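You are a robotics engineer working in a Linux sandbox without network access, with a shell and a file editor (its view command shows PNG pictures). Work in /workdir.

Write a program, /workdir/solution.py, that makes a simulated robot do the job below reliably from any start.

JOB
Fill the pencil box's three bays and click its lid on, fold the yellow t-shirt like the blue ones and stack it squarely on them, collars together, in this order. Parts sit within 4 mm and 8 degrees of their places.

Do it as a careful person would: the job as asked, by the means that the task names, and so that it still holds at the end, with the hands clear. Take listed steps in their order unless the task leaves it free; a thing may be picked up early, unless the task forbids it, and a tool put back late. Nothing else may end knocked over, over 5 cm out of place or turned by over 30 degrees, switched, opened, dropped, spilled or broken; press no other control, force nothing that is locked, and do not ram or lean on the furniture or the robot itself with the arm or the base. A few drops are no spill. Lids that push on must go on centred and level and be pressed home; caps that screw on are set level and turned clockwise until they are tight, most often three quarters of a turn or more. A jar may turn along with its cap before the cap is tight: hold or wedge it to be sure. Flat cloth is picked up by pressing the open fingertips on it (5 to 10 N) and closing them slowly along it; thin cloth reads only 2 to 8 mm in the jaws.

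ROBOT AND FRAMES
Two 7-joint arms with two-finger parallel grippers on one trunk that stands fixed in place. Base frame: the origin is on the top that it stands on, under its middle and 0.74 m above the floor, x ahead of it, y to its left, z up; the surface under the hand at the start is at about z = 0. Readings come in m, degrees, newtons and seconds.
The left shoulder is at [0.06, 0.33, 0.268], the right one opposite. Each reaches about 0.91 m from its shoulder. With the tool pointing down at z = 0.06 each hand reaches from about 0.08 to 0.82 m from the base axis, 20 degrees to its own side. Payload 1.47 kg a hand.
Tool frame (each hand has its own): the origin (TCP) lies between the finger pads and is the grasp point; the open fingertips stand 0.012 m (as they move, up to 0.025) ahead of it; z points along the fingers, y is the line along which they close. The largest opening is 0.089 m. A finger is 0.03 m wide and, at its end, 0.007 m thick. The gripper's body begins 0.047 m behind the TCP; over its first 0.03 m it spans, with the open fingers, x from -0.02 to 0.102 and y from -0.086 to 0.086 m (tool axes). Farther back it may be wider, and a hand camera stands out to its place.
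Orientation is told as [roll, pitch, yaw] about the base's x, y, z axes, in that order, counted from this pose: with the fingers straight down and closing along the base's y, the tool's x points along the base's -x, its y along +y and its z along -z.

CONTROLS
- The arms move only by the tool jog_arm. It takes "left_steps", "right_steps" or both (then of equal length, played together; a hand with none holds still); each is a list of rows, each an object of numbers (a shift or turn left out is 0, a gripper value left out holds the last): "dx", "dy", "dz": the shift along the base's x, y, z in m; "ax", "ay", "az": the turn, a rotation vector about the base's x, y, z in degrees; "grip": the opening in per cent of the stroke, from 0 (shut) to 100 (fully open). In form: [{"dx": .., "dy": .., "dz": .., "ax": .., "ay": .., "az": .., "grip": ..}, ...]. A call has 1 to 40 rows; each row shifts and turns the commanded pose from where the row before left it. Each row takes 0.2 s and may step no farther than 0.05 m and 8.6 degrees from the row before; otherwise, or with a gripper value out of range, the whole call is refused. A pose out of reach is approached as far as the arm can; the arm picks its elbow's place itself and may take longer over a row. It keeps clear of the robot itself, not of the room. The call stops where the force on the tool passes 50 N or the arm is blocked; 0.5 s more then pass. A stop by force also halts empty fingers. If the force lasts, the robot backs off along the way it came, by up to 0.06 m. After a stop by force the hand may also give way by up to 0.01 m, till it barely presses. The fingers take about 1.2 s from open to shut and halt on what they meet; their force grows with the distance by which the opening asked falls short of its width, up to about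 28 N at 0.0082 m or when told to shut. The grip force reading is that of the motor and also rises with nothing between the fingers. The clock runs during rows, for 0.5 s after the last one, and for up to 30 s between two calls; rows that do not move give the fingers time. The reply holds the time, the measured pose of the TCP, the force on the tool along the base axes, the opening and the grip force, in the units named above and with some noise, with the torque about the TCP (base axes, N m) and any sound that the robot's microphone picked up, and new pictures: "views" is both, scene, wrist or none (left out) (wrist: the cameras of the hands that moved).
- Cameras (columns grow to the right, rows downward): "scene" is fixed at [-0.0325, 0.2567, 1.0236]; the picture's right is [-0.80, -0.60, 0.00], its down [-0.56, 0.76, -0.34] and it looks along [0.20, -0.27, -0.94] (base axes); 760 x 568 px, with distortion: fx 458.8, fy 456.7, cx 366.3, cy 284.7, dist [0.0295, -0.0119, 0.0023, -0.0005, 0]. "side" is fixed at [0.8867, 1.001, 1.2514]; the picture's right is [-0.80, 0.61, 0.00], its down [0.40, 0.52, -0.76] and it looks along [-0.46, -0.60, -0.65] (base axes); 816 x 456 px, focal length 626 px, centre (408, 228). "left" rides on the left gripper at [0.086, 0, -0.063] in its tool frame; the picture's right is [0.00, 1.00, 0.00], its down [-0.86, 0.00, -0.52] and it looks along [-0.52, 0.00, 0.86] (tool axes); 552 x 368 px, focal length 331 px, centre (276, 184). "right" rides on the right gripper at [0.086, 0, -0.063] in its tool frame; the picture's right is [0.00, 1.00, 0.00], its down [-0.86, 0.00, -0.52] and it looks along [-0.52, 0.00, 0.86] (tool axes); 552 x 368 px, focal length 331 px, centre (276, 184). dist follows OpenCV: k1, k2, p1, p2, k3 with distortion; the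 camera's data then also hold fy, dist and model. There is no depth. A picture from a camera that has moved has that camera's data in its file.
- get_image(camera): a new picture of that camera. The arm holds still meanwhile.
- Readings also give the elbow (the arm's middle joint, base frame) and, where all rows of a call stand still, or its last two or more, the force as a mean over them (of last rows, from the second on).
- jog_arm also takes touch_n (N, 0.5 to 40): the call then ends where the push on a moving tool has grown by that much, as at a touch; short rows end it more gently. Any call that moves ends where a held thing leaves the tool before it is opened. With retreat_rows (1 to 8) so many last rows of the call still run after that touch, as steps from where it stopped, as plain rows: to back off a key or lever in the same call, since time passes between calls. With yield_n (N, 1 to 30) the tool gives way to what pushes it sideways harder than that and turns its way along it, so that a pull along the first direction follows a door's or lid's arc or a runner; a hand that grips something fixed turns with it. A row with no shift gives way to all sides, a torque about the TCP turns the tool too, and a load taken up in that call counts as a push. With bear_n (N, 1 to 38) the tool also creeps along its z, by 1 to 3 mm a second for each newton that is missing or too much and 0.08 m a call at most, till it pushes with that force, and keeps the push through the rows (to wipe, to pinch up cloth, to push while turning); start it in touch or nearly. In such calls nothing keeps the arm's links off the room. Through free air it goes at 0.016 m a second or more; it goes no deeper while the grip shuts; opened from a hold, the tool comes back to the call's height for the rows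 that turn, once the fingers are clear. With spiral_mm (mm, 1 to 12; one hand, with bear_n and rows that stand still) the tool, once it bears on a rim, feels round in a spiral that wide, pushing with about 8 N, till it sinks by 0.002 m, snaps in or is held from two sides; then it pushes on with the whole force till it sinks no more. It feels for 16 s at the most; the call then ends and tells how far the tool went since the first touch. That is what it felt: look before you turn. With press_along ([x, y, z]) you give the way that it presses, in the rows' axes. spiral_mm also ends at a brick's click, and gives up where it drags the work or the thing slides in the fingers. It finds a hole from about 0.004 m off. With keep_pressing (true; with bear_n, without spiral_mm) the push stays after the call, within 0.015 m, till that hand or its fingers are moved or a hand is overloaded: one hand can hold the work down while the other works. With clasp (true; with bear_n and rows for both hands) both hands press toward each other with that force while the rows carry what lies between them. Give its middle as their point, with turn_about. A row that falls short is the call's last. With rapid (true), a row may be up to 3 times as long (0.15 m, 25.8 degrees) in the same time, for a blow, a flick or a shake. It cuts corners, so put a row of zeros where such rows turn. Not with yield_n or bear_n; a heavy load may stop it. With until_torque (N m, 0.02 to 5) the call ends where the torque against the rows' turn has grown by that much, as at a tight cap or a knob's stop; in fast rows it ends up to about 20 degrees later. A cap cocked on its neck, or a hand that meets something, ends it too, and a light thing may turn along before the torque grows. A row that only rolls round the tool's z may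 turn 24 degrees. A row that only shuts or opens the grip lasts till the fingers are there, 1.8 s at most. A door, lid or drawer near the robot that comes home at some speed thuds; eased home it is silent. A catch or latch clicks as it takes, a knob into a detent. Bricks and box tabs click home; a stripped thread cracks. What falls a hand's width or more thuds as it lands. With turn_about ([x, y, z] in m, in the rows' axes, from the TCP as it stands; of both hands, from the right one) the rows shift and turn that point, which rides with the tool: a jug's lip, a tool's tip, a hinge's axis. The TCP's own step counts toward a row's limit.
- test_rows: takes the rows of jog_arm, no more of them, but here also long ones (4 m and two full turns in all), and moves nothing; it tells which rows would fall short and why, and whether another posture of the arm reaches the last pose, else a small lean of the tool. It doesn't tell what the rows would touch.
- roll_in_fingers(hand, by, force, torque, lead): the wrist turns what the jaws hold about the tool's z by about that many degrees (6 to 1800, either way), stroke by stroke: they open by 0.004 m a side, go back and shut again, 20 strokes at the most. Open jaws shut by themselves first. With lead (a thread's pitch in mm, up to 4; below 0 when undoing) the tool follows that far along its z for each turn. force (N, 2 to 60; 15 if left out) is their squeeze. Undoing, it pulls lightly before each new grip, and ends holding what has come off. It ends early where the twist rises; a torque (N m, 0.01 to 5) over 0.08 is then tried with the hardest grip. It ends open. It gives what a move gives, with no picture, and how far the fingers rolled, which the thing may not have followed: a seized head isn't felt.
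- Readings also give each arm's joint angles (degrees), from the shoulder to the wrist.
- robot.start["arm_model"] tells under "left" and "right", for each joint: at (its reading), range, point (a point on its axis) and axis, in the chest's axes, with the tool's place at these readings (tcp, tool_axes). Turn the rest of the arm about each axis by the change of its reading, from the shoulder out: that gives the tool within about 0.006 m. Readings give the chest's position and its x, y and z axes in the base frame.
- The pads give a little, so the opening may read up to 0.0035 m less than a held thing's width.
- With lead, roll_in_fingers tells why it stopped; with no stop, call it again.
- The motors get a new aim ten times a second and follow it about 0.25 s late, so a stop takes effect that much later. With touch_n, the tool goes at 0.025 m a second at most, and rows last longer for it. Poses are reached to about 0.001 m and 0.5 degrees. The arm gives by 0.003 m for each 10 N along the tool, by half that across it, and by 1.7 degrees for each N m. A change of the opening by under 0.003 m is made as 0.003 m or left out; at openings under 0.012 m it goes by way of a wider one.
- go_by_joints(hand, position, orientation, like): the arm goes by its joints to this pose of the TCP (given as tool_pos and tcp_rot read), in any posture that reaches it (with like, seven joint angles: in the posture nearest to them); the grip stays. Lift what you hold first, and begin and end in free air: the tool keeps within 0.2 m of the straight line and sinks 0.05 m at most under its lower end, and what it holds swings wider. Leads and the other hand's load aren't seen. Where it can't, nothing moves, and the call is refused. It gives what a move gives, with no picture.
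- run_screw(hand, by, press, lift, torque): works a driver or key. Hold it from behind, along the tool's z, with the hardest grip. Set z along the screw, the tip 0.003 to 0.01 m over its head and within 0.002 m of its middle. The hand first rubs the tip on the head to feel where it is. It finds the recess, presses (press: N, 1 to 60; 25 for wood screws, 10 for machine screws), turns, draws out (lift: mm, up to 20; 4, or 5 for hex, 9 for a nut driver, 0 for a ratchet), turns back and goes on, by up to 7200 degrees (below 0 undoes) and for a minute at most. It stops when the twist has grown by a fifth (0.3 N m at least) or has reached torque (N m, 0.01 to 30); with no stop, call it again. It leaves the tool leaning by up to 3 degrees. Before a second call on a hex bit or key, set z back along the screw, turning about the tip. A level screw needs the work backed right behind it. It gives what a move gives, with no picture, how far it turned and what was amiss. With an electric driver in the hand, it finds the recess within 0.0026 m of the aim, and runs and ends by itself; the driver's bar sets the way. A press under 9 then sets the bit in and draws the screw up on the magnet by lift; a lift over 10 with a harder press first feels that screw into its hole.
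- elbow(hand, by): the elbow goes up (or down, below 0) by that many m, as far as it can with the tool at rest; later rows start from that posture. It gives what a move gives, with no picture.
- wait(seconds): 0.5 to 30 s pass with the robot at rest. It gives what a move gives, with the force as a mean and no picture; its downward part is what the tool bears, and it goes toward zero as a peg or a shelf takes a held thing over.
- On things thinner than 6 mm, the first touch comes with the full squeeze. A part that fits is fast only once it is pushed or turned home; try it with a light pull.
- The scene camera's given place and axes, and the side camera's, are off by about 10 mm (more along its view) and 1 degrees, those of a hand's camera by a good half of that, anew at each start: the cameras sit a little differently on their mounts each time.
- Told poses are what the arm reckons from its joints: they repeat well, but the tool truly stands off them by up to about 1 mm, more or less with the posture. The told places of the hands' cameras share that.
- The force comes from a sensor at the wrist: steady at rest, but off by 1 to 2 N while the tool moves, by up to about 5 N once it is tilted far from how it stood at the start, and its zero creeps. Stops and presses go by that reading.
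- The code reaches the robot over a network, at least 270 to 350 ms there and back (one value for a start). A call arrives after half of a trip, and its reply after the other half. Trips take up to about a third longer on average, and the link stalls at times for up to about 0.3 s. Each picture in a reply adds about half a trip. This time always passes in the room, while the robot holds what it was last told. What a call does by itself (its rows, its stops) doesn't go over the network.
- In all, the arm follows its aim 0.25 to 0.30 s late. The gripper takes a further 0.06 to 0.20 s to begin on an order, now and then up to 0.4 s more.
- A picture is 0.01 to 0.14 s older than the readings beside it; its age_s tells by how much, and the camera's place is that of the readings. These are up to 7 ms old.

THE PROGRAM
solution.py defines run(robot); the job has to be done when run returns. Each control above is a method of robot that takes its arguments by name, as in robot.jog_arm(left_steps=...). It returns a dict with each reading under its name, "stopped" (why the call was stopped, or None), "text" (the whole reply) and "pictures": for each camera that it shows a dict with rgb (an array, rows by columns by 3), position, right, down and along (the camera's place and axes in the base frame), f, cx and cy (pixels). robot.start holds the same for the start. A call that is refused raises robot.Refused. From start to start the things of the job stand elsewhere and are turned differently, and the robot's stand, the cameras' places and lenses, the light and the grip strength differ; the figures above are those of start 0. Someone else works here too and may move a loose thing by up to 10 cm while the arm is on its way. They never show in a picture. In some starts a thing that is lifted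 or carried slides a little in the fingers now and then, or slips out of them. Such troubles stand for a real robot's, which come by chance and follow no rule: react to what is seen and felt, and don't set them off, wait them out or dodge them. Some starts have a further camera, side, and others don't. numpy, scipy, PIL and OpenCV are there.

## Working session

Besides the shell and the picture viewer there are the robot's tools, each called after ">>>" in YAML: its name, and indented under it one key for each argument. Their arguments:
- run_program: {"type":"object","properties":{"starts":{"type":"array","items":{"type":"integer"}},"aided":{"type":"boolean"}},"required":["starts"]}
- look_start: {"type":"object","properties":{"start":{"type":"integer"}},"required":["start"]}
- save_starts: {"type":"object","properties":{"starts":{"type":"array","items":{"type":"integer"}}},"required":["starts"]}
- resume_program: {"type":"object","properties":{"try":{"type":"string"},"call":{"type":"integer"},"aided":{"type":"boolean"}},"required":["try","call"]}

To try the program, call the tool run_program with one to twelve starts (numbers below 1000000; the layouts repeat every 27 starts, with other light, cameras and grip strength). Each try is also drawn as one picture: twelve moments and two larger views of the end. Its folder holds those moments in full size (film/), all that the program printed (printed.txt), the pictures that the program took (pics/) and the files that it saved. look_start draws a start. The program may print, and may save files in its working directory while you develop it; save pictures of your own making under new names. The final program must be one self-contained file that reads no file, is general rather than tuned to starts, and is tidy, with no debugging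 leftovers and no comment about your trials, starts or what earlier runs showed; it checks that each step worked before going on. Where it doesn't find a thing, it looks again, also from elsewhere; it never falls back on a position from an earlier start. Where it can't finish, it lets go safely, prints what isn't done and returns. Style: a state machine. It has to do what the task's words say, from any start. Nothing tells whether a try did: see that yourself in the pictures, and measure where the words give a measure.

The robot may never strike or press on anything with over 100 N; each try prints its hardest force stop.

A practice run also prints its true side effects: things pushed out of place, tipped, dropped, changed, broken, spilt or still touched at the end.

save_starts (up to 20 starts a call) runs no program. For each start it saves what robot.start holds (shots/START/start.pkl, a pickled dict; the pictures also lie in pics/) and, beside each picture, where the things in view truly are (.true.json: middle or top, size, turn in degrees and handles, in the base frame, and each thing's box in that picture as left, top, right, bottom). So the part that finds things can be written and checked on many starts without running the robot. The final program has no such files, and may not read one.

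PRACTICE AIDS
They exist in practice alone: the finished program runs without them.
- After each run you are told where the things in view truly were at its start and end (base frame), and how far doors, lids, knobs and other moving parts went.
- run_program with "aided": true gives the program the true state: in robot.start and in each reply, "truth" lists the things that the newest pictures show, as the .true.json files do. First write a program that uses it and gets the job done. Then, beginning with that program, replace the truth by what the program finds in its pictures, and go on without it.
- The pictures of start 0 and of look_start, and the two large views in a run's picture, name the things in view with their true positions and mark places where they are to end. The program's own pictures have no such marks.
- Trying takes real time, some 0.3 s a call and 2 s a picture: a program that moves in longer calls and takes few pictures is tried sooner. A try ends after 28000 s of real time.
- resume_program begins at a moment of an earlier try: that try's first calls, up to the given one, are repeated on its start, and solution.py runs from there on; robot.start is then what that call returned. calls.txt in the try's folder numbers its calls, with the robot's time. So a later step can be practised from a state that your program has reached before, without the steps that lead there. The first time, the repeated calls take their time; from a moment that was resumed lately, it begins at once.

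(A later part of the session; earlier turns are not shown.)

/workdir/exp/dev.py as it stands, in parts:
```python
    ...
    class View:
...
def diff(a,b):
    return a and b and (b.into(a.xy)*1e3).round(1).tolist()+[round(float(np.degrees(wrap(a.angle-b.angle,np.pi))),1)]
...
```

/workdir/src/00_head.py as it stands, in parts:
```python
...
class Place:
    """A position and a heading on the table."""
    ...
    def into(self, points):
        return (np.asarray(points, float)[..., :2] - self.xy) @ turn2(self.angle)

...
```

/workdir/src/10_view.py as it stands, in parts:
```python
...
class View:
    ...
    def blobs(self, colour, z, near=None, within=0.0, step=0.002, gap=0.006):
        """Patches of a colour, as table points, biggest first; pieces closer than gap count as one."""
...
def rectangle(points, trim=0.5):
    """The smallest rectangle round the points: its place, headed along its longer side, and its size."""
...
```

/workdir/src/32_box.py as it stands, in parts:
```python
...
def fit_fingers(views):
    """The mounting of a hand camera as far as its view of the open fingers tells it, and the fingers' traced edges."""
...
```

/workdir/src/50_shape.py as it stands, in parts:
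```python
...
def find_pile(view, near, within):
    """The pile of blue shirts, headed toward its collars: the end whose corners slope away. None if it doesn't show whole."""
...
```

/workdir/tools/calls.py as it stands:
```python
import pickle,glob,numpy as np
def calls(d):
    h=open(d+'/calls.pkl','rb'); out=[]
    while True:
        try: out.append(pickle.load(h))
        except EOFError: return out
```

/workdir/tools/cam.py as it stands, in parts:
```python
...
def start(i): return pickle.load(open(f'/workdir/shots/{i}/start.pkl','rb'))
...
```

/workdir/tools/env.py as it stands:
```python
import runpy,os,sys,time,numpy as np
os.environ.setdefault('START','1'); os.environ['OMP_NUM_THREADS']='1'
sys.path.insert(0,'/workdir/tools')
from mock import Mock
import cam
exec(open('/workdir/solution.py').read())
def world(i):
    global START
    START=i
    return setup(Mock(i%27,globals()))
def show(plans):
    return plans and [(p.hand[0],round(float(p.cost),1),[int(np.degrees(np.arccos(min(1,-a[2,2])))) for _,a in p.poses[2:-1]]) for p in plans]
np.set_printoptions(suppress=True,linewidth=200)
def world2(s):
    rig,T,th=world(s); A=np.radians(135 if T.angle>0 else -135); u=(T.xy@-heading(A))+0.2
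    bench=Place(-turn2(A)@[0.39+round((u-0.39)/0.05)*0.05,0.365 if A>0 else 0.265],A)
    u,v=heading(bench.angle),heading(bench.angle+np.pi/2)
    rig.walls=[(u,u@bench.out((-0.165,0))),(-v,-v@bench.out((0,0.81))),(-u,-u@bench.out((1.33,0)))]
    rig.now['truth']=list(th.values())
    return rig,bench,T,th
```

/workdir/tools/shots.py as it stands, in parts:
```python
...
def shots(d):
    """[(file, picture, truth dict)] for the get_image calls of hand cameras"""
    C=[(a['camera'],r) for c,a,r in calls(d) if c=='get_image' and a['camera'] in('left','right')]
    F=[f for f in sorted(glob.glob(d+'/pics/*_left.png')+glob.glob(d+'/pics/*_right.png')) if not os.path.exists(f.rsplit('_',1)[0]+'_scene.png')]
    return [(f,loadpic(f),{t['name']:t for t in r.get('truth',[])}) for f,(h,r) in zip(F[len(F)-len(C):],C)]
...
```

```bash
cd /workdir && python3 - <<'E'
exec(open('/workdir/tools/env.py').read())
from shots import shots,calls
for s in [1,2,4,7,5,6,0,3,8,12,13,26]:
    S=shots(f'/workdir/runs/021_start{s}'); f,p,T=S[0]; h='left' if 'left' in f else 'right'
    st=cam.start(s); m=fit_fingers([View(st['pictures'][h])])[0]
    r=[r for c,a,r in calls(f'/workdir/runs/021_start{s}') if c=='get_image'][0]
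    t=[t for t in r['truth'] if t['name']=='folded t-shirt' and t['centre'][2]>0.03][0]; Tp=Place(t['centre'],np.radians(t['yaw']+90))
    v=View(p,m); pl=find_pile(v,Tp.xy,0.3); pts=v.blobs('blue',0.042,Tp.xy,0.3,0.0015,0.02)[0]
    print(s,h,(m*1e3).round(1),diff(pl,Tp),rectangle(pts,0.3)[1].round(3),Tp.into(v.position).round(2))
E
```

```text
1 left [  0.1   0.2  16.5   3.2  -3.2 -19.6] [-8.8, 8.1, 1.0] [0.218 0.182] [-0.05 -0.06]
2 left [-0.1  0.3  5.7  0.4  1.7 -5.9] [-2.7, 3.6, -0.8] [0.213 0.176] [ 0.05 -0.02]
4 left [ 0.1  0.2 12.6  2.7 -0.9 -8.5] [-10.5, 7.6, -0.8] [0.22  0.183] [-0.01 -0.05]
7 left [ 0.  -0.1  0.1 -0.9  0.5  6.9] [-2.7, -0.0, 1.5] [0.211 0.176] [-0.05 -0.02]
5 left [-0.   0.1  0.1  6.5  6.4  1. ] [-5.9, 1.0, 1.0] [0.21  0.175] [-0.05 -0.05]
6 left [ 0.   0.1  8.  -5.1  2.7  4.9] [-1.8, -4.4, 0.2] [0.212 0.176] [-0.02 -0.07]
0 left [-0.   0.2  1.1  2.5  4.5  6.6] [-3.1, 2.7, -0.2] [0.211 0.176] [-0.03 -0.05]
3 left [-0.1 -0.2 -9.4 -1.3  1.3 -4.1] [-4.9, 1.9, -1.0] [0.212 0.177] [-0.01 -0.08]
8 left [ 0.   0.  10.4 -5.2  0.3 13.6] [-4.6, 0.3, 0.0] [0.211 0.176] [-0.05 -0.04]
12 right [ 0.1 -0.  -1.5  2.7 -5.1  5.1] [-4.7, 0.9, 0.2] [0.211 0.175] [-0.07 -0.04]
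13 right [  0.1  -0.1 -11.1   6.6  -2.7   9.5] [-0.3, -3.0, -0.5] [0.214 0.176] [ 0.07 -0.05]
26 left [ 0.1 -0.1 -1.9  1.7 -4.2 -8.3] [-10.2, 2.5, 0.5] [0.209 0.176] [-0.14 -0.  ]
```

```bash
cd /workdir && wc -l src/*.py exp/*.py tools/* && cat src/00_head.py src/05_things.py src/10_view.py
```

```text
    100 src/00_head.py
     35 src/05_things.py
    108 src/10_view.py
    498 src/20_arm.py
     54 src/22_look.py
     96 src/25_stroke.py
     62 src/30_room.py
    125 src/32_box.py
     54 src/34_items.py
    271 src/40_desk.py
     84 src/50_shape.py
     49 src/55_folds.py
    188 src/60_laundry.py
     63 exp/c1.py
     45 exp/c2.py
     43 exp/c3.py
     28 exp/c4.py
     41 exp/c5.py
     32 exp/cb.py
     51 exp/cl.py
     59 exp/dev.py
     21 exp/e1.py
     14 exp/e2.py
     24 exp/e3.py
     48 exp/e4.py
     85 exp/e5.py
     41 exp/e6.py
     31 exp/e7.py
     29 exp/p1.py
      0 tools/__pycache__
      6 tools/calls.py
     31 tools/cam.py
     20 tools/env.py
      3 tools/lg.sh
     30 tools/looks.py
     12 tools/m.py
      7 tools/mid.py
     41 tools/mock.py
     31 tools/mock2.py
      9 tools/mont.py
     24 tools/nulltest.py
     11 tools/onpile.py
      6 tools/pic.sh
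     18 tools/pinch.py
     19 tools/room.py
     11 tools/routes.py
     21 tools/shots.py
     20 tools/stage.py
     24 tools/summ.py
   2723 totalwc: tools/__pycache__: Is a directory
```

```bash
cd /workdir && cat src/20_arm.py
```

```text
# ---------------------------------------------------------------- arms

# The robot's own mast, as capsules (from, to, radius).
MAST = [((0, 0, 0.0), (0, 0, 0.02), 0.056), ((-0.085, 0, 0.09), (0.05, 0, 0.085), 0.036),
        ((0, 0, 0.085), (-0.156, 0, 0.70), 0.02), ((-0.156, 0, 0.70), (-0.156, 0, 0.85), 0.022),
        ((-0.125, 0, 0.79), (-0.125, 0, 0.81), 0.06)]
# The gripper, as balls in its tool frame (x, y, z, radius); the first two are the fingertips.
GRIPPER = [(0, 0.02, 0.0, 0.02), (0, -0.02, 0.0, 0.02), (0, 0.04, -0.045, 0.028), (0, -0.04, -0.045, 0.028),
           (0, 0.055, -0.07, 0.028), (0, -0.055, -0.07, 0.028), (0, 0, -0.09, 0.05), (0, 0, -0.14, 0.05),
           (0.088, 0, -0.07, 0.024), (0.06, 0, -0.1, 0.018), (-0.05, 0, -0.11, 0.032)]
WIDE_OPEN = 0.0888
TUCKED = np.radians([-32, 0, 100, 0, 125])  # the five middle joints of an arm that is drawn in


class Arm:
    """Kinematics of one arm; every method takes a batch of postures (radians)."""

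    def __init__(self, model, chest):
        self.rest = np.radians(model["at"])
        self.low, self.high = np.radians(model["range"]).T
        self.points = np.array(model["point"]) + chest
        self.axes = np.array([unit(a) for a in model["axis"]])
        self.skews = np.cross(np.eye(3)[None], self.axes[:, None])
        self.tcp = np.array(model["tcp"]) + chest
        self.tool = Rotation.from_matrix(np.array(model["tool_axes"]).T).as_matrix()
        self.shoulder = self.points[0]
        self.links, self.centres, self.radii = self._balls()

    def _balls(self):
        shoulder, _, upper, elbow, wrist, _, flange = self.points
        a = self.axes
        knuckle = wrist + a[4] * ((elbow - wrist) @ a[4])
        head = flange + a[6] * ((wrist - flange) @ a[6])
        balls = [(0, shoulder - UP * z, 0.058) for z in (0.07, 0.14, 0.21)] + [(0, shoulder - UP * 0.25, 0.07)]
        balls += [(1, shoulder + a[1] * s, 0.056) for s in (-0.03, 0.03, 0.065, -0.065)]
        balls += [(1, shoulder + (upper - shoulder) * f, r) for f, r in ((0.25, 0.085), (0.5, 0.06), (0.75, 0.058))]
        balls += [(2, elbow + a[3] * s, 0.052) for s in (-0.055, 0, 0.055)]
        balls += [(3, knuckle + (wrist - knuckle) * f, r)
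                  for f, r in ((0.12, 0.075), (0.3, 0.055), (0.48, 0.048), (0.66, 0.048), (0.83, 0.05))]
        balls += [(4, wrist + a[5] * s, 0.048) for s in (-0.04, 0.04)]
        balls += [(5, head, 0.05), (5, (head + flange) / 2, 0.048)]
        balls += [(6, self.tcp + self.tool @ b[:3], b[3]) for b in GRIPPER[::-1]]
        return tuple(np.array(column) for column in zip(*balls))

    def frames(self, q):
        change = (q - self.rest)[..., None, None]
        turns = np.eye(3) + np.sin(change) * self.skews + (1 - np.cos(change)) * (self.skews @ self.skews)
        shifts = self.points - np.einsum("njab,jb->nja", turns, self.points)
        for j in range(1, 7):
            shifts[:, j] = shifts[:, j - 1] + np.einsum("nab,nb->na", turns[:, j - 1], shifts[:, j])
            turns[:, j] = turns[:, j - 1] @ turns[:, j]
        return turns, shifts

    def pose(self, q):
        turns, shifts = self.frames(q)
        return turns[:, 6] @ self.tcp + shifts[:, 6], turns[:, 6] @ self.tool

    def balls(self, q):
        turns, shifts = self.frames(q)
        return np.einsum("nmab,mb->nma", turns[:, self.links], self.centres) + shifts[:, self.links]

    def solve(self, q, pose, rounds):
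        """Least-motion steps toward a pose, as the robot takes them. Gives the postures and how far they miss."""
        for remaining in range(rounds, -1, -1):
            turns, shifts = self.frames(q)
            tcp = turns[:, 6] @ self.tcp + shifts[:, 6]
            error = np.hstack([pose[0] - tcp, twist(turns[:, 6] @ self.tool, pose[1]) * 0.3])
            miss = np.linalg.norm(error, axis=1)
            if not remaining or miss.max() < 2e-4:
                break
            spin = np.einsum("njab,jb->nja", turns, self.axes)
            lever = tcp[:, None] - np.einsum("njab,jb->nja", turns, self.points) - shifts
            jac = np.concatenate([np.cross(spin, lever), spin * 0.3], 2)
            gram = jac.transpose(0, 2, 1) @ jac + 5e-5 * np.eye(6)
            step = (jac @ np.linalg.solve(gram, error[..., None]))[..., 0]
            step /= np.maximum(1, np.abs(step).max(1, keepdims=True) / 0.5)
            q = np.clip(q + step, self.low, self.high)
        return q, miss

    def spare(self, q):
        """Room to the nearest joint limit, or to a fully stretched elbow."""
        return np.minimum(np.minimum(q - self.low, self.high - q).min(-1), q[:, 3] - np.radians(30))

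    def slouch(self, q):
        """How far the elbow hangs under the height at which the robot likes to keep it: higher with a raised wrist."""
        turns, shifts = self.frames(q)
        elbow, wrist = ((turns[:, j - 1] @ self.points[j] + shifts[:, j - 1] - self.shoulder)[:, 2] for j in (3, 4))
        return np.maximum(np.interp(wrist, [0.24, 0.3], [0.22, 0.262]) - elbow, 0)

    def nearer_twin(self, q, near):
        """These postures, or the same ones with the shoulder turned the other way round if they begin nearer."""
        twin = q * [1, -1, 1, 1, 1, 1, 1] - np.pi * np.sign(q[0]) * [1, 0, 1, 0, 0, 0, 0]
        roomy = self.spare(twin).min() >= min(self.spare(q).min(), 0.2)
        return twin if roomy and np.linalg.norm(twin[0] - near) < np.linalg.norm(q[0] - near) else q

    def postures(self, pose, near, wild=0):
        """Postures that reach a batch of poses, and which pose each one reaches; wild adds so many random guesses."""
        position, axes = pose
        sense = self.axes[0, 2]
        wrist = position - axes[:, :, 2] * 0.25 - self.shoulder
        aim = sense * np.arctan2(wrist[:, 1], wrist[:, 0])
        side = np.arctan2(axes[:, 1, 0] + axes[:, 0, 1], axes[:, 0, 0] - axes[:, 1, 1])
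        stretch = np.linalg.norm(wrist, axis=1)
        guesses = np.tile(near, (12, len(position), 1))
        for guess, swing in zip(guesses, np.radians([0, 20, -20, 50, -50, 90, -90, 130, -130, 165, -165])):
            guess[:] = [0, 0, swing, 0, 0, 1.2, 0]
            guess[:, 0], guess[:, 6] = wrap(aim - swing), wrap(aim - sense * side)
            guess[:, 1], guess[:, 3] = (3 * stretch - 1.4) * np.cos(swing), 3.1 - 2.6 * stretch
        guesses = np.concatenate([guesses, np.random.default_rng(0).uniform(self.low, self.high, (wild, len(position), 7))])
        which = np.tile(np.arange(len(position)), len(guesses))
        q = np.clip(guesses.reshape(-1, 7), self.low + 0.1, self.high - 0.1)
        q, miss = self.solve(q, (position[which], axes[which]), 25 if wild else 12)
        return q[miss < 0.001], which[miss < 0.001]


class Plan:
    """Poses for one hand, the postures to begin them in, and the postures that the arm passes through."""

    def __init__(self, hand, poses, postures, cost):
        self.hand, self.poses, self.postures, self.cost = hand, poses, postures, cost


class Rig:
    """Moves the two arms along ways that keep them off the room, the mast and each other."""
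    GAP = 0.012
    LIMIT_GAP = 0.06
    CEILING = 0.92

    def __init__(self, robot):
        self.robot = robot
        self.now = dict(robot.start)
        chest = np.array(robot.start["chest position"])
        self.arms = {h: Arm(robot.start["arm_model"][h], chest) for h in HANDS}
        self.walls = []  # (inward normal, offset)
        self.heaps = {}  # capsules round things on the table that the arms pass over on their way
        self.cargo = 0.0  # how far a held thing stands out along the tool's x
        self.mountings = {}
        self.random = np.random.default_rng(0)

    # readings

    def call(self, control, **arguments):
        try:
            reply = getattr(self.robot, control)(**arguments)
        except self.robot.Refused as refusal:
            raise Refusal("%s was refused: %s" % (control, refusal)) from None
        self.now.update(reply)
        return reply

    def joints(self, hand):
        return np.radians(self.now[hand + "_joint angles"])

    def pose(self, hand):
        turn = Rotation.from_euler("xyz", self.now[hand + "_tcp_rot"], degrees=True).as_matrix()
        return np.array(self.now[hand + "_tool_pos"]), turn @ np.diag([-1.0, 1.0, -1.0])

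    def width(self, hand):
        return self.now[hand + "_gripper_width"]

    def force(self, hand):
        return np.array(self.now[hand + "_wrist_force"])

    def picture(self, camera):
        return View(self.call("get_image", camera=camera)["pictures"][camera], self.mountings.get(camera, np.zeros(6)))

    # planning

    def posts(self):
        """The mast and the arms' columns, as capsules."""
        return MAST + [(arm.shoulder * [1, 1, 0], arm.shoulder, 0.07) for arm in self.arms.values()]

    def clearance(self, hand, q, other):
        """The smallest gap round each posture, with the other arm in the posture `other` (None: ignore it)."""
        arm = self.arms[hand]
        moving = arm.links > 0
        balls, radii = arm.balls(q)[:, moving], arm.radii[moving]
        gap = np.minimum(balls[..., 2] + 0.015, self.CEILING - balls[..., 2])
        gap[:, -2:] = 1.0
        for normal, offset in self.walls:
            gap = np.minimum(gap, balls[..., :2] @ normal - offset)
        neighbour = self.arms[other_hand(hand)].shoulder
        for a, b, radius in MAST + [(neighbour * [1, 1, 0], neighbour, 0.06), (neighbour, neighbour + UP * 0.04, 0.1)]:
            gap = np.minimum(gap, segment_distance(balls, a, b) - radius)
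        outer = arm.links[moving] > 3
        own = segment_distance(balls[:, outer], arm.shoulder * [1, 1, 0], arm.shoulder) - 0.07
        gap[:, outer] = np.minimum(gap[:, outer], own)
        gap = (gap - radii).min(1)
        if self.cargo:
            tcp, axes = arm.pose(q)
            ends = tcp + axes[..., 2] * 0.02 + np.multiply.outer([self.cargo, -self.cargo], axes[..., 0])
            gap = np.min([gap] + [segment_distance(ends, a, b).min(0) - r + self.GAP for a, b, r in self.posts()], 0)
        return gap if other is None else np.minimum(gap, self.gap_between_arms(hand, q, other))

    def gap_between_arms(self, hand, q, other):
        arm, neighbour = self.arms[hand], self.arms[other_hand(hand)]
        ours, theirs = arm.balls(q), neighbour.balls(other[None])[0]
        apart = (ours ** 2).sum(-1)[..., None] + (theirs ** 2).sum(-1) - 2 * ours @ theirs.T
        return (np.sqrt(np.maximum(apart, 0)) - neighbour.radii - arm.radii[:, None]).min((1, 2))

    def risk(self, hand, q, other):
        """A cost for postures near obstacles or joint limits; infinite where they are too near."""
        gap, spare = self.clearance(hand, q, other), self.arms[hand].spare(q)
        cost = 2000 * np.maximum(0.04 - gap, 0) ** 2 + 10 * np.maximum(0.25 - spare, 0) ** 2
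        return np.where((gap < self.GAP) | (spare < self.LIMIT_GAP), np.inf, cost)

    def rehearse(self, hand, q, start, end, others):
        """Follow a batch of straight moves. Gives the last postures and the highest risk on the way."""
        arm = self.arms[hand]
        count = steps_between(start, end, 0.04, 0.3)
        q, worst = q.copy(), np.zeros(len(q))
        for k, pose in enumerate(between(start, end, count), 1):
            live = np.isfinite(worst)
            if not live.any():
                break
            after, miss = arm.solve(q[live], (pose[0][live], pose[1][live]), 3)
            other = None if others[0] is None else others[0] + (others[1] - others[0]) * k / count
            risk = self.risk(hand, after, other)
            risk[(miss > 0.0015) | (np.abs(after - q[live]).max(1) > 0.7)] = np.inf
            worst[live], q[live] = np.maximum(worst[live], risk), after
        return q, worst

    def plan(self, hand, first, stages=(), others=None, width=10, wild=0):
        """Beam search through choices of poses.

        first is (positions, axes, costs, tags); each stage maps a pose and its tag to further choices of that form.
        others holds the other arm's posture for each pose. Gives None if no chain of choices can be followed."""
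        others = others or [None] * (len(stages) + 1)
        q, which = self.arms[hand].postures(first[:2], self.joints(hand), wild)
        if not len(q):
            return None
        cost = (first[2][which] + self.risk(hand, q, others[0]) + 0.15 * np.abs(q[:, 4])
                + 0.04 * np.linalg.norm(q - self.joints(hand), axis=1) + 25 * self.arms[hand].slouch(q))
        beam = [(cost[k], [(first[0][which[k]], first[1][which[k]])], [q[k]], first[3][which[k]])
                for k in varied_best(cost, q, 3 * width)]
        for index, stage in enumerate(stages):
            if not beam:
                break
            choices = [stage(poses[-1], tag) for _, poses, _, tag in beam]
            parent = np.repeat(np.arange(len(beam)), [len(c[0]) for c in choices])
            positions, axes, cost, tags = (np.concatenate(column) for column in zip(*choices))
            start = tuple(np.array([entry[1][-1][k] for entry in beam])[parent] for k in (0, 1))
            q, risk = self.rehearse(hand, np.array([entry[2][-1] for entry in beam])[parent], start,
                                    (positions, axes), others[index:index + 2])
            cost = cost + risk + np.array([entry[0] for entry in beam])[parent]
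            beam = [(cost[k], beam[parent[k]][1] + [(positions[k], axes[k])], beam[parent[k]][2] + [q[k]], tags[k])
                    for k in varied_best(cost, q, width if len(cost) > len(beam) else len(beam))]
        if not beam:
            return None
        cost, poses, postures, _ = beam[0]
        return Plan(hand, poses, list(self.arms[hand].nearer_twin(np.array(postures), self.joints(hand))), cost)

    def headroom(self, hand, q, floor):
        """How far the moving parts stay over the floor height and off the heaps on the table."""
        arm = self.arms[hand]
        balls, radii = arm.balls(q)[:, arm.links > 1], arm.radii[arm.links > 1]
        gap = balls[..., 2] - floor
        for a, b, radius in self.heaps.values():
            gap = np.minimum(gap, segment_distance(balls, a, b) - radius)
        return (gap - radii).min(1)

    def gaps(self, hand, q, floor):
        other = self.joints(other_hand(hand))
        return np.array([self.clearance(hand, q, other).min(), self.headroom(hand, q, floor).min()])

    def open_way(self, hand, a, b, floor, gap):
        return (self.gaps(hand, np.linspace(a, b, int(np.abs(b - a).max() / 0.04) + 2), floor) > gap).all()

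    def joint_route(self, hand, goal, floor):
        """Postures to pass through on the way to the goal: straight if possible, else by two random trees."""
        arm, start = self.arms[hand], self.joints(hand)
        if self.gaps(hand, goal[None], floor)[0] < self.GAP / 2:
            raise Refusal("the other arm is in the way of the %s one" % hand)
        gap = np.minimum([0.03, 0.01], self.gaps(hand, np.array([start, goal]), floor)) - 0.004
        if self.open_way(hand, start, goal, floor, gap):
            return [goal]
        trees = [([start], [-1]), ([goal], [-1])]
        slouch = 1.2 * arm.slouch(np.array([start, goal])).max()
        for attempt in range(4000):
            gap[0] = min(gap[0], 0.03 - attempt / 200000)
            aim = start + (goal - start) * self.random.random(7) + self.random.normal(0, 0.3 + attempt / 2000, 7)
            if attempt % 6 < 2:
                aim[1:6] = self.random.normal(TUCKED, 0.06)
            elif attempt % 6 < 4:
                aim = self.random.normal(self.random.choice(trees[attempt % 2][0][-20:]), 0.2)
            aim = np.clip(aim, arm.low + 0.1, arm.high - 0.1)
            for side in (attempt % 2, 1 - attempt % 2):
                nodes, parents = trees[side]
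                nearest = int(np.argmin(np.linalg.norm((np.array(nodes) - aim)[:, :6], axis=1)))
                if side == attempt % 2:
                    aim = nodes[nearest] + (aim - nodes[nearest]) / max(1, np.linalg.norm(aim - nodes[nearest]) / 0.8)
                if arm.slouch(aim[None])[0] > slouch or not self.open_way(hand, nodes[nearest], aim, floor, gap):
                    break
                nodes.append(aim)
                parents.append(nearest)
            else:
                return self.shorten(hand, branch(*trees[0])[::-1] + branch(*trees[1])[1:], floor, gap)
        raise Refusal("no free way for the %s arm" % hand)

    def shorten(self, hand, route, floor, gap):
        kept = [0]
        while kept[-1] < len(route) - 1:
            kept.append(next(k for k in range(len(route) - 1, kept[-1], -1)
                             if k == kept[-1] + 1 or self.open_way(hand, route[kept[-1]], route[k], floor, gap)))
        return [route[k] for k in kept[1:]]

    # moving

    def glide(self, hand, goal, floor):
        """Follow the tool's track of a straight joint move in rows, if that is clear and ends near the goal posture."""
        arm, start = self.arms[hand], self.joints(hand)
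        line = np.linspace(start, goal, int(np.abs(goal - start).max() / 0.1) + 2)
        poses, postures = list(zip(*arm.pose(line[1:]))), [start]
        for pose in poses:
            q, miss = arm.solve(postures[-1][None], pose, 4)
            if miss[0] > 0.002 or abs(q[0, 5]) < 0.15:
                return False
            postures.append(q[0])
        needed = np.minimum([0.03, 0.01], self.gaps(hand, line, floor)) - 0.005
        if np.abs(postures[-1] - goal).max() > 0.2 or (self.gaps(hand, np.array(postures), floor) < needed).any():
            return False
        unhindered(self.follow(hand, poses))
        return True

    def swing(self, hand, goal):
        """Go straight in joint space to the goal, or as far toward it as the robot accepts. Gives the posture aimed at."""
        arm, start = self.arms[hand], self.joints(hand)
        track, axes = arm.pose(np.linspace(start, goal, 12))
        if (segment_distance(track, track[0], track[-1]).max() < 0.17
                and track[:, 2].min() > min(track[0, 2], track[-1, 2]) - 0.04):
            angles = Rotation.from_matrix(axes[-1] @ np.diag([-1.0, 1.0, -1.0])).as_euler("xyz", degrees=True)
            try:
                unhindered(self.call("go_by_joints", hand=hand, position=track[-1].tolist(),
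                                     orientation=angles.tolist(), like=np.degrees(goal).tolist()))
                return goal
            except Refusal:
                if np.abs(goal - start).max() < 0.5:
                    unhindered(self.follow(hand, [(track[k], axes[k]) for k in (5, 11)]))
                    return goal
        return self.swing(hand, (start + goal) / 2)

    def can_follow(self, plan):
        """Whether the arm stands at the beginning of a plan in a posture that leads through it."""
        q = self.joints(plan.hand)[None]
        off = np.abs(q - plan.postures[0]).max()
        if off < 0.22:
            return True
        if np.linalg.norm(self.arms[plan.hand].pose(plan.postures[0][None])[0] - self.pose(plan.hand)[0]) > 0.015:
            return False
        for start, end in zip(plan.poses, plan.poses[1:]):
            q, risk = self.rehearse(plan.hand, q, *[(p[None], a[None]) for p, a in (start, end)], [None, None])
            if not np.isfinite(risk[0]):
                return False
        return True

    def travel(self, plan, floor=0.06):
        """Bring the hand through free air to the beginning of a plan."""
        hand, route = plan.hand, []
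        for _ in range(14):
            route = route or self.joint_route(hand, plan.postures[0], floor)
            aim = route[0]
            if not (self.arms[hand].slouch(aim[None])[0] > 0 and self.glide(hand, aim, floor)):
                aim = self.swing(hand, aim)
            if aim is route[0]:
                route.pop(0)
            if not route and self.can_follow(plan):
                return
            if np.abs(self.joints(hand) - aim).max() > 0.22:
                route = []
        raise Setback("the %s arm did not come into its posture" % hand)

    def stand_clear(self, hand, postures, sight=None):
        """If need be, take an arm away from these postures of the other arm, and out of a cone of sight.

        sight is (eye, target, radius at the target)."""
        arm = self.arms[hand]

        def room(q):
            gap = np.min([self.gap_between_arms(hand, q, posture) for posture in postures], 0)
            if sight is not None:
                eye, target, radius = sight
                balls = arm.balls(q)[:, arm.links > 1]
                spread = radius * np.clip((eye[2] - balls[..., 2]) / eye[2], 0, 1)
                gap = np.minimum(gap, (segment_distance(balls, eye, target) - spread).min(1))
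            return gap

        if room(self.joints(hand)[None])[0] > 0.05:
            return
        bearing, distance, height = (g.ravel() for g in np.meshgrid(np.radians(np.arange(0, 360, 20)),
                                                                    [0.22, 0.33, 0.45], [0.2, 0.35]))
        now = self.pose(hand)
        sides = bearing + angle_of(now[1][:, 0]) - angle_of(now[0] - arm.shoulder)
        spots = at_height(arm.shoulder[:2] + (heading(bearing) * distance).T, height)
        q, _ = arm.postures((spots, tool_axes(sides, np.zeros((len(sides), 2)))), self.joints(hand))
        cost = (self.risk(hand, q, self.joints(other_hand(hand))) + 100 * np.maximum(0.08 - room(q), 0)
                + 100 * np.maximum(-self.headroom(hand, q, 0.1), 0) + np.linalg.norm(q - self.joints(hand), axis=1)
                + 30 * arm.slouch(q))
        goals = q[np.argsort(cost)[:80]][np.sort(cost)[:80] < cost.min() + 3]
        gap = np.minimum([0.03, 0.01], self.gaps(hand, self.joints(hand)[None], 0.06)) - 0.004
        direct = (goal for goal in goals if self.open_way(hand, self.joints(hand), goal, 0.06, gap))
        self.travel(Plan(hand, [], [next(direct, q[np.argmin(cost)])], 0))

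    def take_up(self, plans):
        """Bring one or both hands to the beginning of their plans; the hand that has to go nearer to the mast goes first."""
        if len(plans) == 1:
            self.stand_clear(other_hand(plans[0].hand), plans[0].postures)
            return self.travel(plans[0])
        first, second = sorted(plans, key=lambda plan: np.linalg.norm(plan.poses[0][0]))
        for last_try in (False, True):
            try:
                way = np.linspace(self.joints(first.hand), first.postures[0], 6)
                self.stand_clear(second.hand, way[2:] if last_try else way[-1:])
                self.travel(first)
                return self.travel(second)
            except Refusal:
                if last_try:
                    raise
                first, second = second, first

    def rows(self, ways, step=0.045, starts=None):
        """Rows that take one or both hands through their poses in step with each other."""
        rows = {hand: [] for hand in ways}
        last = dict(starts or {hand: self.pose(hand) for hand in ways})
        for ends in zip(*ways.values()):
            count = max(steps_between(last[hand], end, step, np.radians(8.4)) for hand, end in zip(ways, ends))
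            for hand, end in zip(ways, ends):
                row = np.r_[end[0] - last[hand][0], np.degrees(twist(last[hand][1], end[1]))] / count
                rows[hand] += [dict(zip(("dx", "dy", "dz", "ax", "ay", "az"), row.tolist())) for _ in range(count)]
                last[hand] = end
        return rows

    def jog(self, rows, most=40, **options):
        count = len(next(iter(rows.values())))
        for part in np.array_split(np.arange(count), np.ceil(count / most)):
            reply = self.call("jog_arm", **{h + "_steps": r[part[0]:part[-1] + 1] for h, r in rows.items()}, **options)
            if reply["stopped"]:
                break
        return reply

    def follow(self, hand, poses, step=0.045, opening=None, **options):
        rows = self.rows({hand: poses}, step)
        if opening is not None:
            rows[hand][0].update(grip_row(opening))
        return self.jog(rows, **options)

    def shift(self, hand, offset, step=0.045, **options):
        position, axes = self.pose(hand)
        return self.follow(hand, [(position + offset, axes)], step, **options)

    def settle_on(self, hand, pose):
        """Go to a pose and take out what is left of the error."""
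        for _ in range(3):
            unhindered(self.follow(hand, [pose]))
            position, axes = self.pose(hand)
            miss = np.linalg.norm(position - pose[0]) + 0.06 * np.linalg.norm(twist(axes, pose[1]))
            if miss < 0.0004:
                break
        if miss > 0.003:
            raise Setback("the %s hand does not reach its place" % hand)

    def grip(self, hand, opening):
        if abs(self.width(hand) - opening) > 0.003:
            self.jog({hand: [grip_row(opening)]})


def other_hand(hand):
    return HANDS[1 - HANDS.index(hand)]


def grip_row(opening):
    return {"grip": float(np.clip(opening / WIDE_OPEN * 100, 0, 100))}


def unhindered(reply):
    if reply["stopped"]:
        raise Setback(reply["stopped"])
    return reply


def varied_best(cost, q, count):
    """Indices of the cheapest postures, leaving out near copies of cheaper ones."""
    kept = []
    for k in np.argsort(cost):
        if len(kept) == count or not np.isfinite(cost[k]):
            break
        if not kept or np.abs(q[kept] - q[k]).max(1).min() > 0.2 + 0.02 * len(kept):
            kept.append(k)
    return kept


def branch(nodes, parents):
    """The postures from the newest node of a tree back to its root."""
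    route, index = [], len(nodes) - 1
    while index >= 0:
        route.append(nodes[index])
        index = parents[index]
    return route
```

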